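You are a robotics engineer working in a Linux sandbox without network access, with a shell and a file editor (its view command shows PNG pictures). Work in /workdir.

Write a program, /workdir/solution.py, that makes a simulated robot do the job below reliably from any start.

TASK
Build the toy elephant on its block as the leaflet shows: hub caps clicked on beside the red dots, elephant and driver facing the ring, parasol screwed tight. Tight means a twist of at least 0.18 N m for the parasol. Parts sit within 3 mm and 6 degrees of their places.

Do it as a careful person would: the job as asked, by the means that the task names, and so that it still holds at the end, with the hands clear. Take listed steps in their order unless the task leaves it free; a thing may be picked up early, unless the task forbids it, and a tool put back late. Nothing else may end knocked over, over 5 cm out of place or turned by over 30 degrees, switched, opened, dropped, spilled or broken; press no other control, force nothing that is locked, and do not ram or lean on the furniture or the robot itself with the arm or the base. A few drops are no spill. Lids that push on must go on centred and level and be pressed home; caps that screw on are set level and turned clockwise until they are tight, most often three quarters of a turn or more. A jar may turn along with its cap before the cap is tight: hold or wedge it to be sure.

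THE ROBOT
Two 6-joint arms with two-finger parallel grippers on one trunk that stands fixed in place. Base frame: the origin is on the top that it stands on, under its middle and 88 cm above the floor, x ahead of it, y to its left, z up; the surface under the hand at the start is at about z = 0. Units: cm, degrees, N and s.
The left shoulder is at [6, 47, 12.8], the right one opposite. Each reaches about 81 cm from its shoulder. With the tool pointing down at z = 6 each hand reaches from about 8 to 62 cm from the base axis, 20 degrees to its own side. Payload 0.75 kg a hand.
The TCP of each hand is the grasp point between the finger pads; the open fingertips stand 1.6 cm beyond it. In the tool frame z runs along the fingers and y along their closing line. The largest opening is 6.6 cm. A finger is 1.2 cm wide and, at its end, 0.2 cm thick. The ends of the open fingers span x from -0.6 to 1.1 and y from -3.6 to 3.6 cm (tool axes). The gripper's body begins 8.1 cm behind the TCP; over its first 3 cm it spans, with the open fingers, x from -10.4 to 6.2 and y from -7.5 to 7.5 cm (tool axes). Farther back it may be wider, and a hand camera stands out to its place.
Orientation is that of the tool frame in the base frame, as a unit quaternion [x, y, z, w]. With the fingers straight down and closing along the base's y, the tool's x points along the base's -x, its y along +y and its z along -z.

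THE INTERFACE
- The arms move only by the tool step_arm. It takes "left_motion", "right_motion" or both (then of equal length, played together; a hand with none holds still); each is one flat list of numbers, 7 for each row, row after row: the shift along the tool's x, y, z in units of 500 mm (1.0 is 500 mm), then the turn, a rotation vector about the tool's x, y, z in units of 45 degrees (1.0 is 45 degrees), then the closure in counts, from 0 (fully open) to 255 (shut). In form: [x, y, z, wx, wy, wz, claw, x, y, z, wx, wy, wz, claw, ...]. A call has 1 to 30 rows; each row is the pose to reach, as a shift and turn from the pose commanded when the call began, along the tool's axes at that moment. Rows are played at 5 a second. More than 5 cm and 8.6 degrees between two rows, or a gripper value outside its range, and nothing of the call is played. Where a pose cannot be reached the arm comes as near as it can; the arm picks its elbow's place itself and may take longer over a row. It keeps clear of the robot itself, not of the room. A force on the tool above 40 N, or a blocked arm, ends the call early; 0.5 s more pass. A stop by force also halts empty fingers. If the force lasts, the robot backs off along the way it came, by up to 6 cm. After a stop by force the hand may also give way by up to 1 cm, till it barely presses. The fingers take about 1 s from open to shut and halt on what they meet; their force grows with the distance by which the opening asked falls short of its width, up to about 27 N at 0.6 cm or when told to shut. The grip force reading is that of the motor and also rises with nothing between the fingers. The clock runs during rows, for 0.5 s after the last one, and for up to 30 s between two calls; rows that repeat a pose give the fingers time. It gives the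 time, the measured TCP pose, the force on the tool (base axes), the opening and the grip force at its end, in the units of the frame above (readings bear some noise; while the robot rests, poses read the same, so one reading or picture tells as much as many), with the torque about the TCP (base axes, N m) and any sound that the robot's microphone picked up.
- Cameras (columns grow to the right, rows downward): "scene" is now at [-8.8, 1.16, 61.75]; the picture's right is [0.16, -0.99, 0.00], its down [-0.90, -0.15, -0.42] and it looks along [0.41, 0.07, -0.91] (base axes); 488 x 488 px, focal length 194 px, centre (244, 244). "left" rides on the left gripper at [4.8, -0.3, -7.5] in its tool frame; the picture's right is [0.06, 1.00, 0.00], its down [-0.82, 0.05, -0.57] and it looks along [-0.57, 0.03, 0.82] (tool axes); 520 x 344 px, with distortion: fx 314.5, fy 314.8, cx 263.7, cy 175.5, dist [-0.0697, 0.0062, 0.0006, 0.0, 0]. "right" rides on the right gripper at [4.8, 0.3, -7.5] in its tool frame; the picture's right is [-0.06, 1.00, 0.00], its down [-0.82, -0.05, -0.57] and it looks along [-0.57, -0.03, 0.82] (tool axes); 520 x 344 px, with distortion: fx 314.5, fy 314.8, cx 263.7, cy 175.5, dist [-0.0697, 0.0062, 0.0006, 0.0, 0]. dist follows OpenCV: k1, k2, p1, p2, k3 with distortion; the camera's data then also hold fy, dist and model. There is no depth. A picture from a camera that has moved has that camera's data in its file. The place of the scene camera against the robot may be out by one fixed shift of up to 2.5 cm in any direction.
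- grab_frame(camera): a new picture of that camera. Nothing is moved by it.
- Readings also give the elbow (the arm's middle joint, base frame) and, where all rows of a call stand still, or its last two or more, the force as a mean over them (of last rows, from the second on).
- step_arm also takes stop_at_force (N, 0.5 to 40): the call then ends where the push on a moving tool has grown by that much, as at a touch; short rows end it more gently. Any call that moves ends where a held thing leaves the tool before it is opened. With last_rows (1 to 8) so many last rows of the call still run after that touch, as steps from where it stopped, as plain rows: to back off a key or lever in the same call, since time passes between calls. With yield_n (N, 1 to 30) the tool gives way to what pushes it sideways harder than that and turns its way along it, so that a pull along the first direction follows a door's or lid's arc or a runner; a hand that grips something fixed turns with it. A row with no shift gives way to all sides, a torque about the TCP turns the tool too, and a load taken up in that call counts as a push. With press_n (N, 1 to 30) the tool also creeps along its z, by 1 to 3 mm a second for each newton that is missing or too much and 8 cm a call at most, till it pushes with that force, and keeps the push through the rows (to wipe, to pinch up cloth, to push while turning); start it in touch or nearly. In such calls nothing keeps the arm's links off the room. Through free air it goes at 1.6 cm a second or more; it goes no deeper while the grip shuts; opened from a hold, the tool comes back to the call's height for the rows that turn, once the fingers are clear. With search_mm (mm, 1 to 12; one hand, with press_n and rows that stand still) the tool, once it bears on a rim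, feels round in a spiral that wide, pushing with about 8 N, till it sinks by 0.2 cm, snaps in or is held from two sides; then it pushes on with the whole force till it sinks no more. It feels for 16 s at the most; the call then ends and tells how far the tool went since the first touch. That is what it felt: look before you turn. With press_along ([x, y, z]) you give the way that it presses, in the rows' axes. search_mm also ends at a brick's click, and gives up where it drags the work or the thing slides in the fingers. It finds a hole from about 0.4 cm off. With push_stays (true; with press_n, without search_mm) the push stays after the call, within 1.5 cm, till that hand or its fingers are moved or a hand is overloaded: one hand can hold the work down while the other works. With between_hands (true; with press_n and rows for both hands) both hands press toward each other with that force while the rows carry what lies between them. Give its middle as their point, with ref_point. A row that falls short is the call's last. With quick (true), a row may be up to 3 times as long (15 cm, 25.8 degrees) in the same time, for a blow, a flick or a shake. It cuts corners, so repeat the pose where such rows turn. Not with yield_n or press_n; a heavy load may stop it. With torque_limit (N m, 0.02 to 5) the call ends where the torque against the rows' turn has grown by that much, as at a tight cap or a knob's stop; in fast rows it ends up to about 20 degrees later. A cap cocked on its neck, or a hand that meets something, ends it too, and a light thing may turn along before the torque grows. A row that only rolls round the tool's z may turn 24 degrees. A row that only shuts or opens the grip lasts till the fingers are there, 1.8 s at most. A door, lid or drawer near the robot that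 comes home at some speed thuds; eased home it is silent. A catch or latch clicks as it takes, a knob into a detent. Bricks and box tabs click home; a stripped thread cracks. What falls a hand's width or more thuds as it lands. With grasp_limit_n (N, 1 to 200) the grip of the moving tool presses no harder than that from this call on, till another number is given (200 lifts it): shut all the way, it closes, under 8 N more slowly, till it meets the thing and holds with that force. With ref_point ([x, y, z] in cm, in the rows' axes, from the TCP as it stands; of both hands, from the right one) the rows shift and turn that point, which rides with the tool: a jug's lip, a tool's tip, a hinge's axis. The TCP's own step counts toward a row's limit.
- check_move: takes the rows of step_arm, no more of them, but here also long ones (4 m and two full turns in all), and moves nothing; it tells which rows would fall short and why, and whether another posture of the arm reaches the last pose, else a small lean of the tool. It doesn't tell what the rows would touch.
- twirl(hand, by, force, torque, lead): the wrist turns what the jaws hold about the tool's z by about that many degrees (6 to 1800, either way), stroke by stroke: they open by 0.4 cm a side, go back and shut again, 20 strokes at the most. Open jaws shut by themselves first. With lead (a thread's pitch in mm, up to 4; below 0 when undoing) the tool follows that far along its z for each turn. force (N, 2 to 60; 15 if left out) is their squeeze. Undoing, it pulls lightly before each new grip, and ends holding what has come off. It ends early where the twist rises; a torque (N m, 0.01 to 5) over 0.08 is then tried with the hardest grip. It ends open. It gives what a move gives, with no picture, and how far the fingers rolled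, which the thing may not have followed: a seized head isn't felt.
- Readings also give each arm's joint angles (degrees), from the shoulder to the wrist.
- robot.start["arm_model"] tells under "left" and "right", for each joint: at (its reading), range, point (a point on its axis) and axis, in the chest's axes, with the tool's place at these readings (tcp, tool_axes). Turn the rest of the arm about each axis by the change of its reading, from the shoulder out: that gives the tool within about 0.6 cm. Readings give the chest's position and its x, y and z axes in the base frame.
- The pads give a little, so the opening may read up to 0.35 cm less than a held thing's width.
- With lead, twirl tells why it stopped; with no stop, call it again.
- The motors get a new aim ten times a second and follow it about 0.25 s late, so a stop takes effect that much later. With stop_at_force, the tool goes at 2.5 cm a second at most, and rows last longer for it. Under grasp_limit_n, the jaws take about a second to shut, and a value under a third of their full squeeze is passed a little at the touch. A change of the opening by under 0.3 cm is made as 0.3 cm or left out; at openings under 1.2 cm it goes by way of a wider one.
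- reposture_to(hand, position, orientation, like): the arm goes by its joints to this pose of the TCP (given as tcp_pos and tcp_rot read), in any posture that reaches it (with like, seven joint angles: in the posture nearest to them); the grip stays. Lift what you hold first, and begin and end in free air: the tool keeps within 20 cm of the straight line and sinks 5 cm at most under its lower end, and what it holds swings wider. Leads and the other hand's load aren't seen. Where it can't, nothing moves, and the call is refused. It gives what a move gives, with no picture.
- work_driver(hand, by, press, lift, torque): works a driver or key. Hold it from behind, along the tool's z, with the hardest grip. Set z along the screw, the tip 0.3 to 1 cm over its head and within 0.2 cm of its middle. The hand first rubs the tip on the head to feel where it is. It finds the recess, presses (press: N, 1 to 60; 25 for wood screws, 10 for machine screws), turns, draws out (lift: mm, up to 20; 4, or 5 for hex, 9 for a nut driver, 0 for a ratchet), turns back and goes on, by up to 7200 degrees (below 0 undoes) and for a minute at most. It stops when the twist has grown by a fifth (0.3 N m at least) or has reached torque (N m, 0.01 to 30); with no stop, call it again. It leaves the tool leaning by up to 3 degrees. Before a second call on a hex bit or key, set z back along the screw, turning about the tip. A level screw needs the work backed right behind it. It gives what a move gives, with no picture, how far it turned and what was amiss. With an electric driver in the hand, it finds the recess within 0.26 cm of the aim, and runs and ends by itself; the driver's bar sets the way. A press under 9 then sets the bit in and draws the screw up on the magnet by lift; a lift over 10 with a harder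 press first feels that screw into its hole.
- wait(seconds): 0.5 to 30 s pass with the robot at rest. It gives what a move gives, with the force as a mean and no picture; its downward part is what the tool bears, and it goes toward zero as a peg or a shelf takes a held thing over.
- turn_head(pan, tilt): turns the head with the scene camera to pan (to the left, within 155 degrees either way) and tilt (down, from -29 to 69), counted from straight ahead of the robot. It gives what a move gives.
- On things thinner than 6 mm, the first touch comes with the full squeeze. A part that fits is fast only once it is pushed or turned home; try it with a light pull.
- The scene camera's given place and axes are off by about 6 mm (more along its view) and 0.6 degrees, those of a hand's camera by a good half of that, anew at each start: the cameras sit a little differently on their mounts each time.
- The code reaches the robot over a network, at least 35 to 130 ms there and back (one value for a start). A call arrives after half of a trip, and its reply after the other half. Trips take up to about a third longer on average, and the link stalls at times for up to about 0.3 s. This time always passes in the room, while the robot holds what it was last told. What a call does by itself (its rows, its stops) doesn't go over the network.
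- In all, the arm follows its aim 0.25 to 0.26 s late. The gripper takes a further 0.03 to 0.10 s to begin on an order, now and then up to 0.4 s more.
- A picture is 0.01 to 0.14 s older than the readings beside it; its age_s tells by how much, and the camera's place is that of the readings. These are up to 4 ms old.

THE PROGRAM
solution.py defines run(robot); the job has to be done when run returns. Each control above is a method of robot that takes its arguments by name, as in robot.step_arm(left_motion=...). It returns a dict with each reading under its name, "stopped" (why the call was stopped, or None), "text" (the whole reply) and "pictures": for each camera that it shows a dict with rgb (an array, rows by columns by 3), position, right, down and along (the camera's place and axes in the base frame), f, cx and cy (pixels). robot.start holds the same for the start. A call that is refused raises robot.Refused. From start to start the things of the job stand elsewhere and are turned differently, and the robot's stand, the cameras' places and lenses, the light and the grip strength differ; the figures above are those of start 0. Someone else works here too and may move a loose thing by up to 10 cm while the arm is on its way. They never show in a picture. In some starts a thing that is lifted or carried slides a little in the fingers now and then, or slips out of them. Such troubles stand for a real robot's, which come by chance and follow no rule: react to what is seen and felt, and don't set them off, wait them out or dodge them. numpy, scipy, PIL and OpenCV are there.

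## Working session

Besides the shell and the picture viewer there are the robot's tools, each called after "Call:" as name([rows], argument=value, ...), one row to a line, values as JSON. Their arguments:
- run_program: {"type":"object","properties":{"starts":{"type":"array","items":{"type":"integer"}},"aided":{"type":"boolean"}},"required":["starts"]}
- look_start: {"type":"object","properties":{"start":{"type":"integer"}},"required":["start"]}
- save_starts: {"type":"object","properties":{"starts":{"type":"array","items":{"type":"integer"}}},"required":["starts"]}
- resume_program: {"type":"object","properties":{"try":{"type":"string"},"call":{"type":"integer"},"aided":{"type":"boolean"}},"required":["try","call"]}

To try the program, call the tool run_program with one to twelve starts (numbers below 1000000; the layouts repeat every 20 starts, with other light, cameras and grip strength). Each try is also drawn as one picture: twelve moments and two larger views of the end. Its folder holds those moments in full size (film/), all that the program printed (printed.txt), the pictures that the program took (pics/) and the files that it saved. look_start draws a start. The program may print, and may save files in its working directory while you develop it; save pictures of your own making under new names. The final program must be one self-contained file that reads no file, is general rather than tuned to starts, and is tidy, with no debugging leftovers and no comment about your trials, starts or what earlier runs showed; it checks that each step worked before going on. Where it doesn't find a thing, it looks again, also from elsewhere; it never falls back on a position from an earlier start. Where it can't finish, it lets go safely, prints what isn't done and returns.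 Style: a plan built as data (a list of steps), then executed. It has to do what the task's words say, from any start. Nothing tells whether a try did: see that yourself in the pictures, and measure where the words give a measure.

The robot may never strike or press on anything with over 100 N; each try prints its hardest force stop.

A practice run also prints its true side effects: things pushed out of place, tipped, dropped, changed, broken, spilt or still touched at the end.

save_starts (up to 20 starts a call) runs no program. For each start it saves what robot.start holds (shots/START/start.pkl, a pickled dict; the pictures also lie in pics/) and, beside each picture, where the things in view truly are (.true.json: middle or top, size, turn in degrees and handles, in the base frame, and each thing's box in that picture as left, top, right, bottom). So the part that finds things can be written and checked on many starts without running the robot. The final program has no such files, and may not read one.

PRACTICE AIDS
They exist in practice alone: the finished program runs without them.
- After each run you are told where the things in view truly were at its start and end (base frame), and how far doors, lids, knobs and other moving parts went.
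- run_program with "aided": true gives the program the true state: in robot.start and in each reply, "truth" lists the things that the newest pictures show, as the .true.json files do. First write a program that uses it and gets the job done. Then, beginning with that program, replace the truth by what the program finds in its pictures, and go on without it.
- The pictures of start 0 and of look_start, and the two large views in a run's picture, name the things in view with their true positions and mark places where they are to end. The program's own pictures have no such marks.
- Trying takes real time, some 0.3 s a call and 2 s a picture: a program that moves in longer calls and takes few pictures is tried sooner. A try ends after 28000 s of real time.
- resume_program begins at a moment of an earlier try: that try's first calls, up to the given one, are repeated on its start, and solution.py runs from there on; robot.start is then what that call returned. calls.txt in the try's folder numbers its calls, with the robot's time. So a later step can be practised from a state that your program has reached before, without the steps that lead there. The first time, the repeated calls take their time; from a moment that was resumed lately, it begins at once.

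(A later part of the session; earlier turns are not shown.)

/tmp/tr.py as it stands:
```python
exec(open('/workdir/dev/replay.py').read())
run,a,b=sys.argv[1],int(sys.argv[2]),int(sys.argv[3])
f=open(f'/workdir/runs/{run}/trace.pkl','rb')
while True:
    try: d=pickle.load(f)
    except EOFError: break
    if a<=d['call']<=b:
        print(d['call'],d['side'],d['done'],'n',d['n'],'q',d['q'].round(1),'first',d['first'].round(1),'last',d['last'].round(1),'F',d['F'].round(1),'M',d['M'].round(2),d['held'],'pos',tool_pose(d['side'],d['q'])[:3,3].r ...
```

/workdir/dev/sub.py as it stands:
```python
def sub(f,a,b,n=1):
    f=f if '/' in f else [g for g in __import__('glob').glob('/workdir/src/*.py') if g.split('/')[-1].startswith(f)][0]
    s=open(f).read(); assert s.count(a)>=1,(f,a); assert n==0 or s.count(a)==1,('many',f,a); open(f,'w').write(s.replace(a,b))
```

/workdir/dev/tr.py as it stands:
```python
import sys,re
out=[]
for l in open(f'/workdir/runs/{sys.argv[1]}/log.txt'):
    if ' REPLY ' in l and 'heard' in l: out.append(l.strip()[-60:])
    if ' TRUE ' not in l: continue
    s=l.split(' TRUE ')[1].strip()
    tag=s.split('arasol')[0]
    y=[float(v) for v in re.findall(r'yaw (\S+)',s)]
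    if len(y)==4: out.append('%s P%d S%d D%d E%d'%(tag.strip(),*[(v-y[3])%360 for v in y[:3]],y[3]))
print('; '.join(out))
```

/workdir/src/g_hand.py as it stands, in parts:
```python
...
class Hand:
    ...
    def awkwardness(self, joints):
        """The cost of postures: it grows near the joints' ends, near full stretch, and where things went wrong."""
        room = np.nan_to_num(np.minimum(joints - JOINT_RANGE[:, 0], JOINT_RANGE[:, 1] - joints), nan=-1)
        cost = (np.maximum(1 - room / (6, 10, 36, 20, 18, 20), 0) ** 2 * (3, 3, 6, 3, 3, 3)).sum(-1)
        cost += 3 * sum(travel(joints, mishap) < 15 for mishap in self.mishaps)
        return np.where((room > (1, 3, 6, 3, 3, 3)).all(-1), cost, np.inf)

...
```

```bash
cd /workdir; grep -v "look \|headfit" runs/061_start169/log.txt | cut -c1-170 | head -40; python3 /tmp/tr.py 061_start169 334 346
```

```text
[324 654] STATE 0
[325 661] move left rows/pace 1.0 err [-0.13  0.04 -0.16] at [27.14 47.06 30.09] F [-0.4  1.3 -3.2] op 6.58
[326 663] grip right 6.60 -> 6.6 0.1
[327 668] move right rows/pace 1.0 err [-0.05 -0.1   0.13] at [ 26.92 -46.99  30.38] F [-4.3  0.  -7.9] op 6.60
[328 668] STEP elephant
[328 668] PICK elephant right cost 1.8 lean 40 z [ 0.01  0.65 -0.76]
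[329 675] move right rows/pace 1.0 err [-0.26  0.08 -0.78] at [29.62 15.51  8.62] F [ 7.  17.2  1.5] op 6.60
[331 678] move right rows/pace 0.3 err [ 0.05 -0.1  -0.47] at [29.93 16.52  7.57] F [ -5.2 -10.2  -2.3] op 6.60
[332 680] move right rows/pace 0.3 err [ 0.02 -0.02 -0.15] at [29.91 16.6   7.88] F [ 3.5  5.  -0.3] op 6.60
[334 681] grip right 6.60 -> 6.6 0.1
[335 684] move right rows/pace 0.2 err [-0.11 -0.07 -0.19] at [29.79 17.98  6.18] F [ 5.  11.7 -0.1] op 6.60
[336 686] move right rows/pace 0.2 err [-0.01  0.09  0.22] at [29.89 18.14  6.59] F [ 4.8  9.6 -0.5] op 6.60
[337 688] move right rows/pace 0.2 err [-0.04 -0.09 -0.12] at [29.86 17.96  6.25] F [ -4.8 -12.5  -3.5] op 6.60
[339 689] grip right 0.00 -> 4.9 33.2
[340 692] move right rows/pace 0.25 err [ 0.01 -0.05 -0.98] at [29.86 18.05  9.4 ] F [ 5.8 12.7 -1.9] op 4.90
[342 694] REPLY step_arm stopped in row 7 (right hand): the force on the tool passed its limit at 40 N (the readings are from after the stop); the commanded pose is now t
[344 696] move right rows/pace 0.4 err [ 6.82 23.17 -6.27] at [29.59 16.07  7.5 ] F [-2.4 -4.9 -4.7] op 4.90
[344 696] TROUBLE the right hand was stopped on its way
[344 696] STATE 1
[344 696] PUT elephant [30.   18.65  0.5 ] [0. 0. 1.]
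[345 699] move right rows/pace 0.4 err [-0.1  -0.13 -0.99] at [29.89 18.2   8.38] F [ 2.7  7.5 -2.4] op 4.90
[347 702] move right rows/pace 0.3 err [ 0.03 -0.15 -0.48] at [30.02 18.18  6.48] F [ 4.5 12.1 -2.2] op 4.90
[348 704] move right rows/pace 0.3 err [-0.03 -0.21 -0.32] at [29.95 18.14  6.64] F [ -7.  -15.8  -6.6] op 4.90
[349 706] move right rows/pace 0.3 err [ 0.04 -0.01 -0.26] at [30.02 18.33  6.7 ] F [ -6.2 -14.6  -7. ] op 4.90
[350 708] move right rows/pace 0.3 err [ 0.01 -0.02 -0.44] at [30.   18.32  6.51] F [ 2.3  2.9 -4.8] op 4.90
[351 709] move right rows/pace 0.1 err [-0.05 -0.07  0.26] at [29.93 18.27  6.47] F [13.2 30.2 -4.6] op 4.90
[353 712] grip right 6.60 -> 6.6 0.1
[354 715] move right rows/pace 0.25 err [0.06 0.07 1.1 ] at [29.9  15.66 10.64] F [ 5.6 11.5  2.1] op 6.60
[356 722] move right rows/pace 1.0 err [0.11 0.08 0.21] at [ 27.09 -46.8   30.45] F [ 1.5 -0.9 -1. ] op 6.60
[357 722] STEP elephant
[357 722] PICK elephant right cost 2.0 lean 50 z [ 0.01  0.77 -0.64]
[358 729] move right rows/pace 1.0 err [ 0.13 -0.16  0.42] at [30.08 14.86  9.23] F [-3.  -5.8 -2.7] op 6.60
[360 731] move right rows/pace 0.3 err [-0.05  0.1   0.16] at [29.91 16.51  7.83] F [-0.3 -0.6 -2.6] op 6.60
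[362 733] grip right 6.60 -> 6.6 0.0
[363 736] move right rows/pace 0.2 err [-0.09 -0.01  0.26] at [29.87 18.09  6.53] F [-6.  -9.1 -1.3] op 6.60
[364 738] move right rows/pace 0.2 err [-0.01  0.02  0.06] at [29.95 18.12  6.34] F [ 0.5  2.  -1.9] op 6.60
[366 739] grip right 0.00 -> 4.92 32.7
[367 742] move right rows/pace 0.25 err [-0.03 -0.04 -1.14] at [29.95 18.08  9.24] F [ 2.4  5.5 -3.9] op 4.92
[369 749] move right rows/pace 0.75 err [ 0.11  0.07 -0.35] at [22.67 -6.95 14.  ] F [ 5.9  7.7 -1.7] op 4.92
[370 749]     tip left 2.50 aside [0.16 0.07 0.  ] rot [-0.08 -0.72 -0.14]
334 right True n 3 q [ 65.6  48.4  51.6  21.2  42.4 141.1] first [ 65.5  46.7  50.9  21.5  42.6 141.1] last [ 65.5  46.7  50.9  21.5  42.6 141.1] F [-3.1 -4.7 -2.3] M [ 0.26 -0.28 -0.11] None pos [29.8 17.2  8.2] lastpos [30.  17.4 10.7]
335 right True n 10 q [ 66.2  53.3  45.3  20.4  43.9 142.7] first [ 65.6  48.1  50.8  21.1  42.7 141.3] last [ 66.   51.6  44.6  20.5  43.8 142.6] F [ 5.  11.7 -0.1] M [-0.3   0.08  0.15] None pos [29.7 18.6  6.5] lastpos [30.  18.9  9.1]
336 right True n 7 q [ 66.1  53.2  45.   20.8  43.7 142.2] first [ 66.   51.2  44.5  20.5  43.8 142.6] last [ 66.   51.5  44.6  20.5  43.8 142.6] F [ 4.8  9.6 -0.5] M [ 0.19 -0.12 -0.06] None pos [29.8 18.7  6.9] lastpos [30.  18.9  9.2]
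337 right True n 7 q [ 66.1  53.3  45.2  20.3  44.  142.5] first [ 66.1  52.6  44.8  20.7  43.8 142.3] last [ 66.   51.5  44.6  20.5  43.8 142.6] F [ -4.8 -12.5  -3.5] M [ 0.33 -0.1  -0.1 ] None pos [29.8 18.6  6.5] lastpos [30.  18.9  9.1]
339 right True n 3 q [ 66.2  53.3  45.   20.2  43.9 142.8] first [ 66.   51.5  44.6  20.5  43.8 142.6] last [ 66.   51.5  44.6  20.5  43.8 142.6] F [ 0.9  2.8 -0.1] M [0.06 0.12 0.07] None pos [29.8 18.7  6.7] lastpos [30.  18.9  9.1]
340 right True n 12 q [ 66.2  53.1  39.1  17.8  50.6 145.9] first [ 66.1  50.1  44.2  20.2  44.1 142.9] last [ 66.1  50.3  39.3  18.4  50.  145.8] F [ 5.8 12.7 -1.9] M [-0.15 -0.05  0.01] elephant pos [29.8 18.6  9.7] lastpos [29.9 18.8 13.2]
344 right False n 48 q [ 65.3  52.7  41.6  18.6  54.9 139. ] first [ 66.1  49.7  38.8  18.   50.5 145.9] last [53.8 27.7 72.5 31.8 98.9 51.1] F [-2.4 -4.9 -4.7] M [-0.33  0.24  0.14] elephant pos [29.5 16.7  7.7] lastpos [22.8 -6.4 15.3]
345 right True n 10 q [ 66.3  54.4  38.2  17.4  50.6 145.9] first [ 65.3  52.3  40.9  18.7  54.7 139.1] last [ 66.3  51.7  38.   17.5  50.  146.1] F [ 2.7  7.5 -2.4] M [-0.34 -0.01  0.06] elephant pos [29.8 18.8  8.7] lastpos [30.  19.1 12.4]
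```

```bash
cd /workdir; cp /tmp/src_ctx15_b/g_hand.py src/g_hand.py; python3 - <<'E'
exec(open('/workdir/dev/sub.py').read())
sub('g_', "(6, 10, 36, 20, 18, 20)", "(6, 10, 42, 20, 18, 20)")
E
python3 dev/build.py; cat dev/dryall.sh; ls /tmp/dry* 2>/dev/null | head
```

```text
2588 lines
cd /workdir; (python3 dev/dry.py 0,1,2,3,4,5,6,7,8,9 > /tmp/o1 2>&1 &  python3 dev/dry.py 10,11,12,13,14,15,16,17,18,19 > /tmp/o2 2>&1; wait); cat /tmp/o1 /tmp/o2 | cut -c1-420
/tmp/dry.txt
```

```bash
cd /workdir; cp /tmp/o1 /tmp/o1_old; cp /tmp/o2 /tmp/o2_old; timeout 570 bash dev/dryall.sh > /tmp/dry_new.txt; cut -c1-330 /tmp/dry_new.txt | head -50
```

```text
0 67s seat:l1/-40 faxle:l7/-100 <l tight 0.02 3.00 glide/back_off> eleph:l2/50 raxle:l2/-110 fwhee:r6/60 <l tight 0.03 3.00 glide/brace> <l tight 0.03 3.00 glide/press> <r tight -0.00 0.85 glide/back_off> drive:r1/10 rwhee:r6/90 <l tight 0.01 2.16 glide/brace> <l tight 0.01 2.16 glide/press> <r tight 0.01 -0.31 glide/push> <r ti
1 48s faxle:l4/-100 <l tight 0.02 3.00 glide/back_off> rest:l0/-0 raxle:l2/-90 fwhee:r5/60 <l tight 0.01 3.00 glide/settle> <l tight 0.00 3.00 glide/brace> <l tight 0.03 3.00 glide/press> <r tight 0.01 2.12 glide/back_off> <l tight 0.01 3.00 glide/back_off> rwhee:r5/80 <l tight 0.04 3.00 glide/brace> <l tight 0.04 3.00 glide/pre
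2 33s faxle:l1/-110 raxle:l1/-130 fwhee:r1/70 <l tight 0.01 3.00 glide/brace> <l tight 0.01 3.00 glide/press> rwhee:r1/70 <l tight 0.01 3.00 glide/brace> <l tight 0.01 3.00 glide/press> <r tight 0.07 2.18 glide/back_off> fcap:r2/70 <l tight 0.09 3.00 glide/brace> <l tight 0.09 3.00 glide/press> <l tight 0.09 3.00 glide/back_off>
3 34s rest:l0/-0 faxle:l4/-90 eleph:l0/10 raxle:l2/-110 fwhee:r1/70 <l tight 0.03 3.00 glide/brace> <l tight 0.03 3.00 glide/press> <r tight 0.07 2.18 glide/back_off> rwhee:r2/70 <l tight 0.05 3.00 glide/brace> <l tight 0.05 3.00 glide/press> <r tight 0.07 2.18 glide/back_off> fcap:r3/80 rcap:r3/80 <l tight 0.03 3.00 glide/brace
4 33s faxle:l2/-100 eleph:l2/-30 raxle:l1/-120 fwhee:r1/70 <l tight 0.02 3.00 glide/brace> <l tight 0.02 3.00 glide/press> rwhee:r1/60 <l tight 0.04 3.00 glide/brace> <l tight 0.04 3.00 glide/press> <r tight 0.06 2.09 glide/back_off> fcap:r2/70 <l tight 0.09 3.00 glide/brace> <l tight 0.09 3.00 glide/press> <l tight 0.09 3.00 gl
5 32s saddl:r2/-10 faxle:l3/-110 raxle:l2/-110 fwhee:r1/70 <l tight 0.02 3.00 glide/brace> <l tight 0.02 3.00 glide/press> rwhee:r2/70 <l tight 0.02 2.75 glide/settle> <l tight 0.01 2.75 glide/brace> <l tight 0.03 2.75 glide/press> <r tight 0.07 1.38 glide/back_off> <l tight 0.01 2.75 glide/back_off> fcap:r3/70 <l tight 0.09 3.0
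6 40s rest:l0/-0 faxle:l6/-110 <l tight 0.03 3.00 glide/back_off> raxle:l2/-90 fwhee:r4/80 <l tight 0.03 2.43 glide/brace> <l tight 0.03 2.43 glide/press> <r tight 0.00 1.40 glide/back_off> <l tight 0.02 2.43 glide/back_off> rwhee:r4/80 <l tight 0.05 3.00 glide/brace> <l tight 0.05 3.00 glide/press> fcap:r4/80 <l tight 0.09 3.00
7 30s faxle:l4/-90 eleph:l0/10 raxle:l1/-110 fwhee:r2/70 <l tight 0.03 3.00 glide/brace> <l tight 0.03 3.00 glide/press> <r tight 0.07 2.19 glide/back_off> rwhee:r4/80 <l tight 0.03 2.43 glide/settle> <l tight 0.02 2.43 glide/brace> <l tight 0.04 2.43 glide/press> <r tight 0.00 0.60 glide/back_off> <l tight 0.02 2.14 glide/back_
8 31s faxle:l5/-100 eleph:l1/10 raxle:l3/-100 fwhee:r1/70 <l tight 0.02 3.00 glide/brace> <l tight 0.02 3.00 glide/press> <r tight 0.07 2.18 glide/back_off> rwhee:r1/60 <l tight 0.05 3.00 glide/brace> <l tight 0.05 3.00 glide/press> fcap:r2/70 <l tight 0.09 3.00 glide/brace> <l tight 0.09 3.00 glide/press> <l tight 0.09 3.00 gli
9 34s faxle:l6/-110 <l tight 0.03 3.00 glide/back_off> eleph:l0/-0 raxle:l3/-110 fwhee:r3/70 <l tight 0.03 3.00 glide/brace> <l tight 0.03 3.00 glide/press> <r tight 0.01 1.18 glide/back_off> rwhee:r2/90 <l tight 0.01 3.00 glide/brace> <l tight 0.01 3.00 glide/press> fcap:r4/80 <l tight 0.02 3.00 glide/brace> <l tight 0.02 3.00 
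10 98s faxle:l2/-100 eleph:l1/-10 raxle:l1/-110 fwhee:r1/80 <l tight 0.02 3.00 glide/brace> <l tight 0.02 3.00 glide/press> paras:r2/-70 rwhee:r2/70 <l tight 0.03 3.00 glide/brace> <l tight 0.03 3.00 glide/press> <r tight 0.07 2.18 glide/back_off> fcap:r2/70 <l tight 0.09 3.00 glide/brace> <l tight 0.09 3.00 glide/press> <l tigh
11 35s faxle:l7/-100 <l tight 0.02 3.00 glide/back_off> eleph:l0/-0 raxle:l3/-90 fwhee:r3/70 <l tight 0.03 3.00 glide/brace> <l tight 0.03 3.00 glide/press> <r tight -0.01 0.82 glide/back_off> rwhee:r3/60 <l tight 0.04 3.00 glide/brace> <l tight 0.04 3.00 glide/press> fcap:r3/80 <l tight 0.07 2.88 glide/brace> <l tight 0.07 2.88
12 55s rest:l0/-0 faxle:l3/-110 raxle:l3/-100 <l tight 0.04 3.00 glide/back_off> fwhee:r2/70 <l tight 0.02 3.00 glide/brace> <l tight 0.02 3.00 glide/press> <r tight 0.01 1.18 glide/back_off> drive:r3/-20 rwhee:r1/70 <l tight 0.01 3.00 glide/settle> <l tight -0.00 2.83 glide/brace> <l tight 0.02 2.83 glide/press> <r tight 0.05 -
13 74s faxle:l5/-110 eleph:l0/-0 drive:r4/-30 raxle:l2/-100 fwhee:r4/80 <l tight 0.03 2.40 glide/settle> <l tight -0.01 2.40 glide/brace> <l tight 0.02 2.40 glide/press> <r tight -0.01 1.02 glide/back_off> <l tight 0.01 2.40 glide/back_off> rwhee:r4/80 <l tight 0.04 3.00 glide/brace> <l tight 0.04 3.00 glide/press> fcap:r4/80 <l
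14 33s faxle:l2/-100 eleph:l1/-0 raxle:l1/-120 fwhee:r1/70 <l tight 0.02 3.00 glide/brace> <l tight 0.02 3.00 glide/press> rwhee:r2/70 <l tight 0.04 3.00 glide/brace> <l tight 0.04 3.00 glide/press> <r tight 0.07 2.18 glide/back_off> fcap:r3/80 <l tight 0.05 3.00 glide/brace> <l tight 0.05 3.00 glide/press> <l tight 0.03 3.00 gl
15 30s rest:l0/-0 faxle:l3/-100 eleph:l1/-20 raxle:l1/-130 fwhee:r1/70 <l tight 0.02 3.00 glide/brace> <l tight 0.02 3.00 glide/press> rwhee:r1/70 <l tight 0.06 3.00 glide/brace> <l tight 0.06 3.00 glide/press> <r tight 0.07 2.18 glide/back_off> fcap:r2/70 <l tight 0.09 3.00 glide/brace> <l tight 0.09 3.00 glide/press> <l tight 
16 45s faxle:l2/-100 eleph:l0/-0 raxle:l1/-110 fwhee:r1/80 <l tight 0.02 3.00 glide/brace> <l tight 0.02 3.00 glide/press> rwhee:r3/80 <l tight 0.03 2.43 glide/settle> <l tight -0.01 2.43 glide/brace> <l tight 0.01 2.43 glide/press> <r tight 0.00 0.59 glide/back_off> <l tight 0.03 2.14 glide/back_off> fcap:r3/80 <l tight 0.03 3.
17 48s faxle:l6/-110 <l tight 0.03 3.00 glide/back_off> raxle:l2/-100 rack:r2/-0 fwhee:r4/80 <l tight 0.02 2.43 glide/brace> <l tight 0.02 2.43 glide/press> <r tight 0.00 1.40 glide/back_off> <l tight 0.03 2.43 glide/back_off> rwhee:r3/90 <l tight 0.01 3.00 glide/brace> <l tight 0.01 3.00 glide/press> fcap:r5/80 <l tight 0.10 2.
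18 30s faxle:l6/-100 eleph:l1/20 raxle:l1/-110 fwhee:r2/70 <l tight 0.03 3.00 glide/brace> <l tight 0.03 3.00 glide/press> <r tight 0.01 1.18 glide/back_off> rwhee:r1/70 <l tight 0.04 3.00 glide/brace> <l tight 0.04 3.00 glide/press> fcap:r2/70 rcap:r3/80 <l tight 0.03 3.00 glide/brace> <l tight 0.04 3.00 glide/press> <l tight 0
19 31s faxle:l7/-100 <l tight 0.09 1.47 glide/settle> eleph:l0/-0 raxle:l3/-100 fwhee:r2/70 <l tight 0.00 3.00 glide/settle> <l tight -0.01 3.00 glide/brace> <l tight 0.01 3.00 glide/press> <r tight 0.04 -0.13 glide/push> <r tight 0.01 -0.13 glide/back_off> <l tight -0.00 3.00 glide/back_off> rwhee:r5/60 <l tight 0.05 3.00 glide
```

```bash
cd /workdir; f(){ sed -E 's/ <[lr] tight[^>]*>//g; s/^([0-9]+) [0-9]+s/\1/' "$@"; }; f /tmp/o1 /tmp/o2 | cut -c1-260; echo; diff <(f /tmp/o1_old /tmp/o2_old | sed -E 's/:([lr])[0-9]+/:\1/g') <(f /tmp/o1 /tmp/o2| sed -E 's/:([lr])[0-9]+/:\1/g') | grep '^[<>]' | cut -c1-220
```

```text
0 seat:l1/-40 faxle:l7/-100 eleph:l2/50 raxle:l2/-110 fwhee:r6/60 drive:r1/10 rwhee:r6/90 fcap:r6/80 rcap:r6/-0 rcap:r1/60 eleph:r0/-0 saddl:l8/0 seat:l1/-40 study:True drive:l4/10 paras:r6/-120 screw l2/100 277 155
1 faxle:l4/-100 rest:l0/-0 raxle:l2/-90 fwhee:r5/60 rwhee:r5/80 fcap:r5/80 rcap:r5/-0 rcap:r1/60 eleph:l0/-0 saddl:l3/-30 seat:l3/30 study:True drive:r2/10 paras:r0/-10 screw l2/100 246 141
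2 faxle:l1/-110 raxle:l1/-130 fwhee:r1/70 rwhee:r1/70 fcap:r2/70 rcap:r3/60 eleph:l1/-20 saddl:r2/-30 seat:l3/40 study:True drive:r3/-10 paras:r0/-20 screw r4/100 225 131
3 rest:l0/-0 faxle:l4/-90 eleph:l0/10 raxle:l2/-110 fwhee:r1/70 rwhee:r2/70 fcap:r3/80 rcap:r3/80 eleph:l1/10 saddl:l2/-10 seat:l1/-40 study:True drive:r3/-10 paras:r2/-50 screw l3/100 246 141
4 faxle:l2/-100 eleph:l2/-30 raxle:l1/-120 fwhee:r1/70 rwhee:r1/60 fcap:r2/70 rcap:r3/80 eleph:r1/-20 saddl:r4/-20 seat:l0/-20 study:True drive:r1/-10 paras:r2/-50 screw r4/100 236 137
5 saddl:r2/-10 faxle:l3/-110 raxle:l2/-110 fwhee:r1/70 rwhee:r2/70 fcap:r3/70 rcap:r3/80 eleph:l1/-20 saddl:r1/-10 seat:l0/-20 study:True drive:r1/-10 paras:r3/-70 screw r4/100 240 137
6 rest:l0/-0 faxle:l6/-110 raxle:l2/-90 fwhee:r4/80 rwhee:r4/80 fcap:r4/80 rcap:r8/70 eleph:l0/-0 saddl:l3/-10 seat:l1/-40 study:True drive:r1/10 paras:r2/-50 screw r2/100 228 135
7 faxle:l4/-90 eleph:l0/10 raxle:l1/-110 fwhee:r2/70 rwhee:r4/80 fcap:r3/80 rcap:r5/80 eleph:l1/10 saddl:l1/-10 seat:l1/-20 study:True drive:r3/-20 paras:r5/-110 screw l3/100 237 137
8 faxle:l5/-100 eleph:l1/10 raxle:l3/-100 fwhee:r1/70 rwhee:r1/60 fcap:r2/70 rcap:r3/70 eleph:l1/10 saddl:l4/-30 seat:l0/-10 study:True drive:r3/-10 paras:r4/-110 screw l3/100 235 137
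9 faxle:l6/-110 eleph:l0/-0 raxle:l3/-110 fwhee:r3/70 rwhee:r2/90 fcap:r4/80 rcap:r5/80 eleph:r3/50 saddl:l7/-0 seat:l2/-30 study:True drive:r1/-0 paras:r3/-90 screw r2/100 240 137
10 faxle:l2/-100 eleph:l1/-10 raxle:l1/-110 fwhee:r1/80 paras:r2/-70 rwhee:r2/70 fcap:r2/70 rcap:r3/80 eleph:r1/-20 saddl:l2/-30 seat:l1/-20 study:True drive:r6/0 study:True drive:r1/-10 paras:l2/30 screw r4/100 270 149
11 faxle:l7/-100 eleph:l0/-0 raxle:l3/-90 fwhee:r3/70 rwhee:r3/60 fcap:r3/80 rcap:r4/80 eleph:l0/-0 saddl:l6/-20 seat:l0/-10 study:True drive:r1/10 paras:r2/30 screw r2/100 239 137
12 rest:l0/-0 faxle:l3/-110 raxle:l3/-100 fwhee:r2/70 drive:r3/-20 rwhee:r1/70 fcap:r3/80 rcap:r4/80 eleph:l4/-30 saddl:l5/-30 seat:l1/-30 study:True drive:r2/-20 paras:r0/-10 screw r2/100 252 141
13 faxle:l5/-110 eleph:l0/-0 drive:r4/-30 raxle:l2/-100 fwhee:r4/80 rwhee:r4/80 fcap:r4/80 rcap:r6/80 eleph:l0/-10 saddl:l2/-10 seat:l2/-30 study:True drive:r6/-7 paras:r3/-80 screw r2/100 251 143
14 faxle:l2/-100 eleph:l1/-0 raxle:l1/-120 fwhee:r1/70 rwhee:r2/70 fcap:r3/80 rcap:r3/80 eleph:l1/-30 saddl:l2/-30 seat:l0/-20 study:True drive:r1/-10 paras:r3/-80 screw r4/100 236 137
15 rest:l0/-0 faxle:l3/-100 eleph:l1/-20 raxle:l1/-130 fwhee:r1/70 rwhee:r1/70 fcap:r2/70 rcap:r3/80 eleph:r1/-20 saddl:l4/30 seat:l0/-20 study:True drive:r1/-10 paras:r2/-50 screw r4/100 246 141
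16 faxle:l2/-100 eleph:l0/-0 raxle:l1/-110 fwhee:r1/80 rwhee:r3/80 fcap:r3/80 rcap:r6/-0 rcap:r4/70 eleph:r1/-10 saddl:l3/-30 seat:l0/-20 study:True drive:r1/-10 paras:r3/-70 screw r4/100 248 143
17 faxle:l6/-110 raxle:l2/-100 rack:r2/-0 fwhee:r4/80 rwhee:r3/90 fcap:r5/80 rcap:r5/90 rcap:r1/70 eleph:l0/-10 eleph:r0/-0 rest:l0/-0 saddl:l2/-50 saddl:r2/-40 seat:l0/-20 study:True drive:r1/-0 paras:r3/-80 screw r2/100 285 157
18 faxle:l6/-100 eleph:l1/20 raxle:l1/-110 fwhee:r2/70 rwhee:r1/70 fcap:r2/70 rcap:r3/80 eleph:l1/20 saddl:l4/10 seat:l0/-10 study:True drive:r2/-0 paras:r2/-50 screw l2/100 231 137
19 faxle:l7/-100 eleph:l0/-0 raxle:l3/-100 fwhee:r2/70 rwhee:r5/60 fcap:r3/80 rcap:r6/60 eleph:l0/-0 saddl:l1/-10 seat:l2/-30 study:True drive:r2/-10 paras:r5/-70 screw r2/100 238 137

< 0 seat:l/-40 faxle:l/-100 eleph:l/50 raxle:l/-110 fwhee:r/60 drive:r/10 rwhee:r/90 fcap:r/80 rcap:r/-0 rcap:r/60 eleph:r/-0 saddl:l/0 seat:l/-40 study:True drive:l/10 paras:r/-120 screw l2/100 276 155
< 1 faxle:l/-100 rest:l/-0 raxle:l/-90 fwhee:r/60 rwhee:r/90 fcap:r/80 rcap:r/-0 rcap:r/60 eleph:l/-0 saddl:l/-30 seat:l/30 study:True drive:r/10 paras:r/-10 screw l2/100 248 141
< 2 faxle:l/-110 raxle:l/-130 fwhee:r/70 rwhee:r/70 fcap:r/70 rcap:r/60 eleph:l/-20 saddl:r/-30 seat:l/40 study:True drive:r/-0 paras:r/-20 screw r4/100 224 131
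< 3 rest:l/-0 faxle:l/-100 eleph:l/10 raxle:l/-110 fwhee:r/70 rwhee:r/70 fcap:r/70 rcap:r/80 eleph:l/10 saddl:l/-10 seat:l/-40 study:True drive:r/-10 paras:r/-50 screw l2/100 244 141
< 4 faxle:l/-100 eleph:l/-30 raxle:l/-130 fwhee:r/70 rwhee:r/60 fcap:r/70 rcap:r/70 eleph:r/-20 saddl:r/-20 seat:l/-20 study:True drive:r/-10 paras:r/-50 screw r4/100 235 137
< 5 saddl:r/-10 faxle:l/-110 raxle:l/-110 fwhee:r/70 rwhee:r/60 fcap:r/70 rcap:r/80 eleph:l/-20 saddl:r/-10 seat:l/-20 study:True drive:r/-10 paras:r/-70 screw r4/100 236 137
< 6 rest:l/-0 faxle:l/-110 raxle:l/-90 fwhee:r/80 rwhee:r/80 fcap:r/80 rcap:r/70 eleph:l/-0 saddl:l/-10 seat:l/-30 study:True drive:r/10 paras:r/-50 screw r2/100 228 135
< 7 faxle:l/-100 eleph:l/10 raxle:l/-110 fwhee:r/70 rwhee:r/80 fcap:r/80 rcap:r/80 eleph:l/10 saddl:l/-10 seat:l/-20 study:True drive:r/-20 paras:r/-110 screw l2/100 237 137
< 8 faxle:l/-100 eleph:l/10 raxle:l/-100 fwhee:r/70 rwhee:r/60 fcap:r/70 rcap:r/60 eleph:l/10 saddl:l/-30 seat:l/-10 study:True drive:r/-10 paras:r/-100 screw l2/100 236 137
< 9 faxle:l/-110 eleph:l/-0 raxle:l/-100 fwhee:r/70 rwhee:r/90 fcap:r/80 rcap:r/80 eleph:r/50 saddl:l/-0 seat:l/-30 study:True drive:r/-0 paras:r/-90 screw r2/100 242 137
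< 10 faxle:l/-100 eleph:l/-10 raxle:l/-120 fwhee:r/80 paras:r/-70 rwhee:r/60 fcap:r/70 rcap:r/80 eleph:r/-20 saddl:l/-20 seat:l/-20 study:True drive:r/0 study:True drive:r/-10 paras:l/30 screw r4/100 269 149
< 11 faxle:l/-100 eleph:l/-0 raxle:l/-90 fwhee:r/70 rwhee:r/60 fcap:r/80 rcap:r/80 eleph:l/-0 saddl:l/-20 seat:l/-10 study:True drive:r/10 paras:r/30 screw r2/100 240 137
> 0 seat:l/-40 faxle:l/-100 eleph:l/50 raxle:l/-110 fwhee:r/60 drive:r/10 rwhee:r/90 fcap:r/80 rcap:r/-0 rcap:r/60 eleph:r/-0 saddl:l/0 seat:l/-40 study:True drive:l/10 paras:r/-120 screw l2/100 277 155
> 1 faxle:l/-100 rest:l/-0 raxle:l/-90 fwhee:r/60 rwhee:r/80 fcap:r/80 rcap:r/-0 rcap:r/60 eleph:l/-0 saddl:l/-30 seat:l/30 study:True drive:r/10 paras:r/-10 screw l2/100 246 141
> 2 faxle:l/-110 raxle:l/-130 fwhee:r/70 rwhee:r/70 fcap:r/70 rcap:r/60 eleph:l/-20 saddl:r/-30 seat:l/40 study:True drive:r/-10 paras:r/-20 screw r4/100 225 131
> 3 rest:l/-0 faxle:l/-90 eleph:l/10 raxle:l/-110 fwhee:r/70 rwhee:r/70 fcap:r/80 rcap:r/80 eleph:l/10 saddl:l/-10 seat:l/-40 study:True drive:r/-10 paras:r/-50 screw l3/100 246 141
> 4 faxle:l/-100 eleph:l/-30 raxle:l/-120 fwhee:r/70 rwhee:r/60 fcap:r/70 rcap:r/80 eleph:r/-20 saddl:r/-20 seat:l/-20 study:True drive:r/-10 paras:r/-50 screw r4/100 236 137
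> 5 saddl:r/-10 faxle:l/-110 raxle:l/-110 fwhee:r/70 rwhee:r/70 fcap:r/70 rcap:r/80 eleph:l/-20 saddl:r/-10 seat:l/-20 study:True drive:r/-10 paras:r/-70 screw r4/100 240 137
> 6 rest:l/-0 faxle:l/-110 raxle:l/-90 fwhee:r/80 rwhee:r/80 fcap:r/80 rcap:r/70 eleph:l/-0 saddl:l/-10 seat:l/-40 study:True drive:r/10 paras:r/-50 screw r2/100 228 135
> 7 faxle:l/-90 eleph:l/10 raxle:l/-110 fwhee:r/70 rwhee:r/80 fcap:r/80 rcap:r/80 eleph:l/10 saddl:l/-10 seat:l/-20 study:True drive:r/-20 paras:r/-110 screw l3/100 237 137
> 8 faxle:l/-100 eleph:l/10 raxle:l/-100 fwhee:r/70 rwhee:r/60 fcap:r/70 rcap:r/70 eleph:l/10 saddl:l/-30 seat:l/-10 study:True drive:r/-10 paras:r/-110 screw l3/100 235 137
> 9 faxle:l/-110 eleph:l/-0 raxle:l/-110 fwhee:r/70 rwhee:r/90 fcap:r/80 rcap:r/80 eleph:r/50 saddl:l/-0 seat:l/-30 study:True drive:r/-0 paras:r/-90 screw r2/100 240 137
> 10 faxle:l/-100 eleph:l/-10 raxle:l/-110 fwhee:r/80 paras:r/-70 rwhee:r/70 fcap:r/70 rcap:r/80 eleph:r/-20 saddl:l/-30 seat:l/-20 study:True drive:r/0 study:True drive:r/-10 paras:l/30 screw r4/100 270 149
> 11 faxle:l/-100 eleph:l/-0 raxle:l/-90 fwhee:r/70 rwhee:r/60 fcap:r/80 rcap:r/80 eleph:l/-0 saddl:l/-20 seat:l/-10 study:True drive:r/10 paras:r/30 screw r2/100 239 137
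< 13 faxle:l/-110 eleph:l/-0 drive:r/3 raxle:l/-100 fwhee:r/80 rwhee:r/80 fcap:r/80 rcap:r/80 eleph:l/-0 saddl:l/-10 seat:l/-20 study:True drive:r/10 paras:r/-80 screw r2/100 250 143
< 14 faxle:l/-110 eleph:r/-60 raxle:l/-130 fwhee:r/70 rwhee:r/70 fcap:r/80 rcap:r/80 eleph:l/-20 saddl:l/-30 seat:l/-20 study:True drive:r/-10 paras:r/-70 screw r4/100 237 137
< 15 rest:l/-0 faxle:l/-110 eleph:l/-20 raxle:l/-130 fwhee:r/70 rwhee:r/70 fcap:r/70 rcap:r/80 eleph:r/-20 saddl:l/30 seat:l/-20 study:True drive:r/-10 paras:r/-50 screw r4/100 244 141
< 16 faxle:l/-100 eleph:l/-20 raxle:l/-120 fwhee:r/70 rwhee:r/80 fcap:r/80 rcap:r/90 rcap:r/60 eleph:l/-20 saddl:l/-20 seat:l/-20 study:True drive:r/-10 paras:r/-70 screw r4/100 247 143
< 17 faxle:l/-110 raxle:l/-100 rack:r/-0 fwhee:r/80 rwhee:r/90 fcap:r/80 rcap:r/90 rcap:r/70 eleph:l/-10 eleph:r/-0 rest:l/-0 saddl:l/-50 saddl:r/-30 seat:l/-20 study:True drive:r/-0 paras:r/-80 screw r2/100 285 157
< 18 faxle:l/-100 eleph:l/20 raxle:l/-120 fwhee:r/70 rwhee:r/60 fcap:r/70 rcap:r/70 eleph:l/20 saddl:l/20 seat:l/-10 study:True drive:r/-0 paras:r/-50 screw l2/100 229 137
< 19 faxle:l/-100 eleph:l/-0 raxle:l/-100 fwhee:r/70 rwhee:r/60 fcap:r/80 rcap:r/60 eleph:l/-0 saddl:l/-10 seat:l/-30 study:True drive:r/-10 paras:r/-70 screw r2/100 239 137
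> 13 faxle:l/-110 eleph:l/-0 drive:r/-30 raxle:l/-100 fwhee:r/80 rwhee:r/80 fcap:r/80 rcap:r/80 eleph:l/-10 saddl:l/-10 seat:l/-30 study:True drive:r/-7 paras:r/-80 screw r2/100 251 143
> 14 faxle:l/-100 eleph:l/-0 raxle:l/-120 fwhee:r/70 rwhee:r/70 fcap:r/80 rcap:r/80 eleph:l/-30 saddl:l/-30 seat:l/-20 study:True drive:r/-10 paras:r/-80 screw r4/100 236 137
> 15 rest:l/-0 faxle:l/-100 eleph:l/-20 raxle:l/-130 fwhee:r/70 rwhee:r/70 fcap:r/70 rcap:r/80 eleph:r/-20 saddl:l/30 seat:l/-20 study:True drive:r/-10 paras:r/-50 screw r4/100 246 141
> 16 faxle:l/-100 eleph:l/-0 raxle:l/-110 fwhee:r/80 rwhee:r/80 fcap:r/80 rcap:r/-0 rcap:r/70 eleph:r/-10 saddl:l/-30 seat:l/-20 study:True drive:r/-10 paras:r/-70 screw r4/100 248 143
> 17 faxle:l/-110 raxle:l/-100 rack:r/-0 fwhee:r/80 rwhee:r/90 fcap:r/80 rcap:r/90 rcap:r/70 eleph:l/-10 eleph:r/-0 rest:l/-0 saddl:l/-50 saddl:r/-40 seat:l/-20 study:True drive:r/-0 paras:r/-80 screw r2/100 285 157
> 18 faxle:l/-100 eleph:l/20 raxle:l/-110 fwhee:r/70 rwhee:r/70 fcap:r/70 rcap:r/80 eleph:l/20 saddl:l/10 seat:l/-10 study:True drive:r/-0 paras:r/-50 screw l2/100 231 137
> 19 faxle:l/-100 eleph:l/-0 raxle:l/-100 fwhee:r/70 rwhee:r/60 fcap:r/80 rcap:r/60 eleph:l/-0 saddl:l/-10 seat:l/-30 study:True drive:r/-10 paras:r/-70 screw r2/100 238 137
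```

```bash
cd /workdir; cp /tmp/src_ctx15_b/g_hand.py src/g_hand.py; diff -r src /tmp/src_ctx15_b && python3 dev/build.py; diff /tmp/final_v1.py solution.py; awk 'length>120' solution.py; cp solution.py /tmp/final_v2.py
```

```text
2588 lines
1329c1329,1331
<         aims = np.vstack([spaced(self.side, np.array([self.aim, aims[0]]), 1.0, ease=False)[1:-1], aims])
---
>         paces = [1.0] + [1.35] * len(aims)
>         aims = np.vstack([spaced(self.side, np.array(leg), pace, ease=False)[1:]
>                           for *leg, pace in zip([self.aim, *aims], aims, paces)])
```

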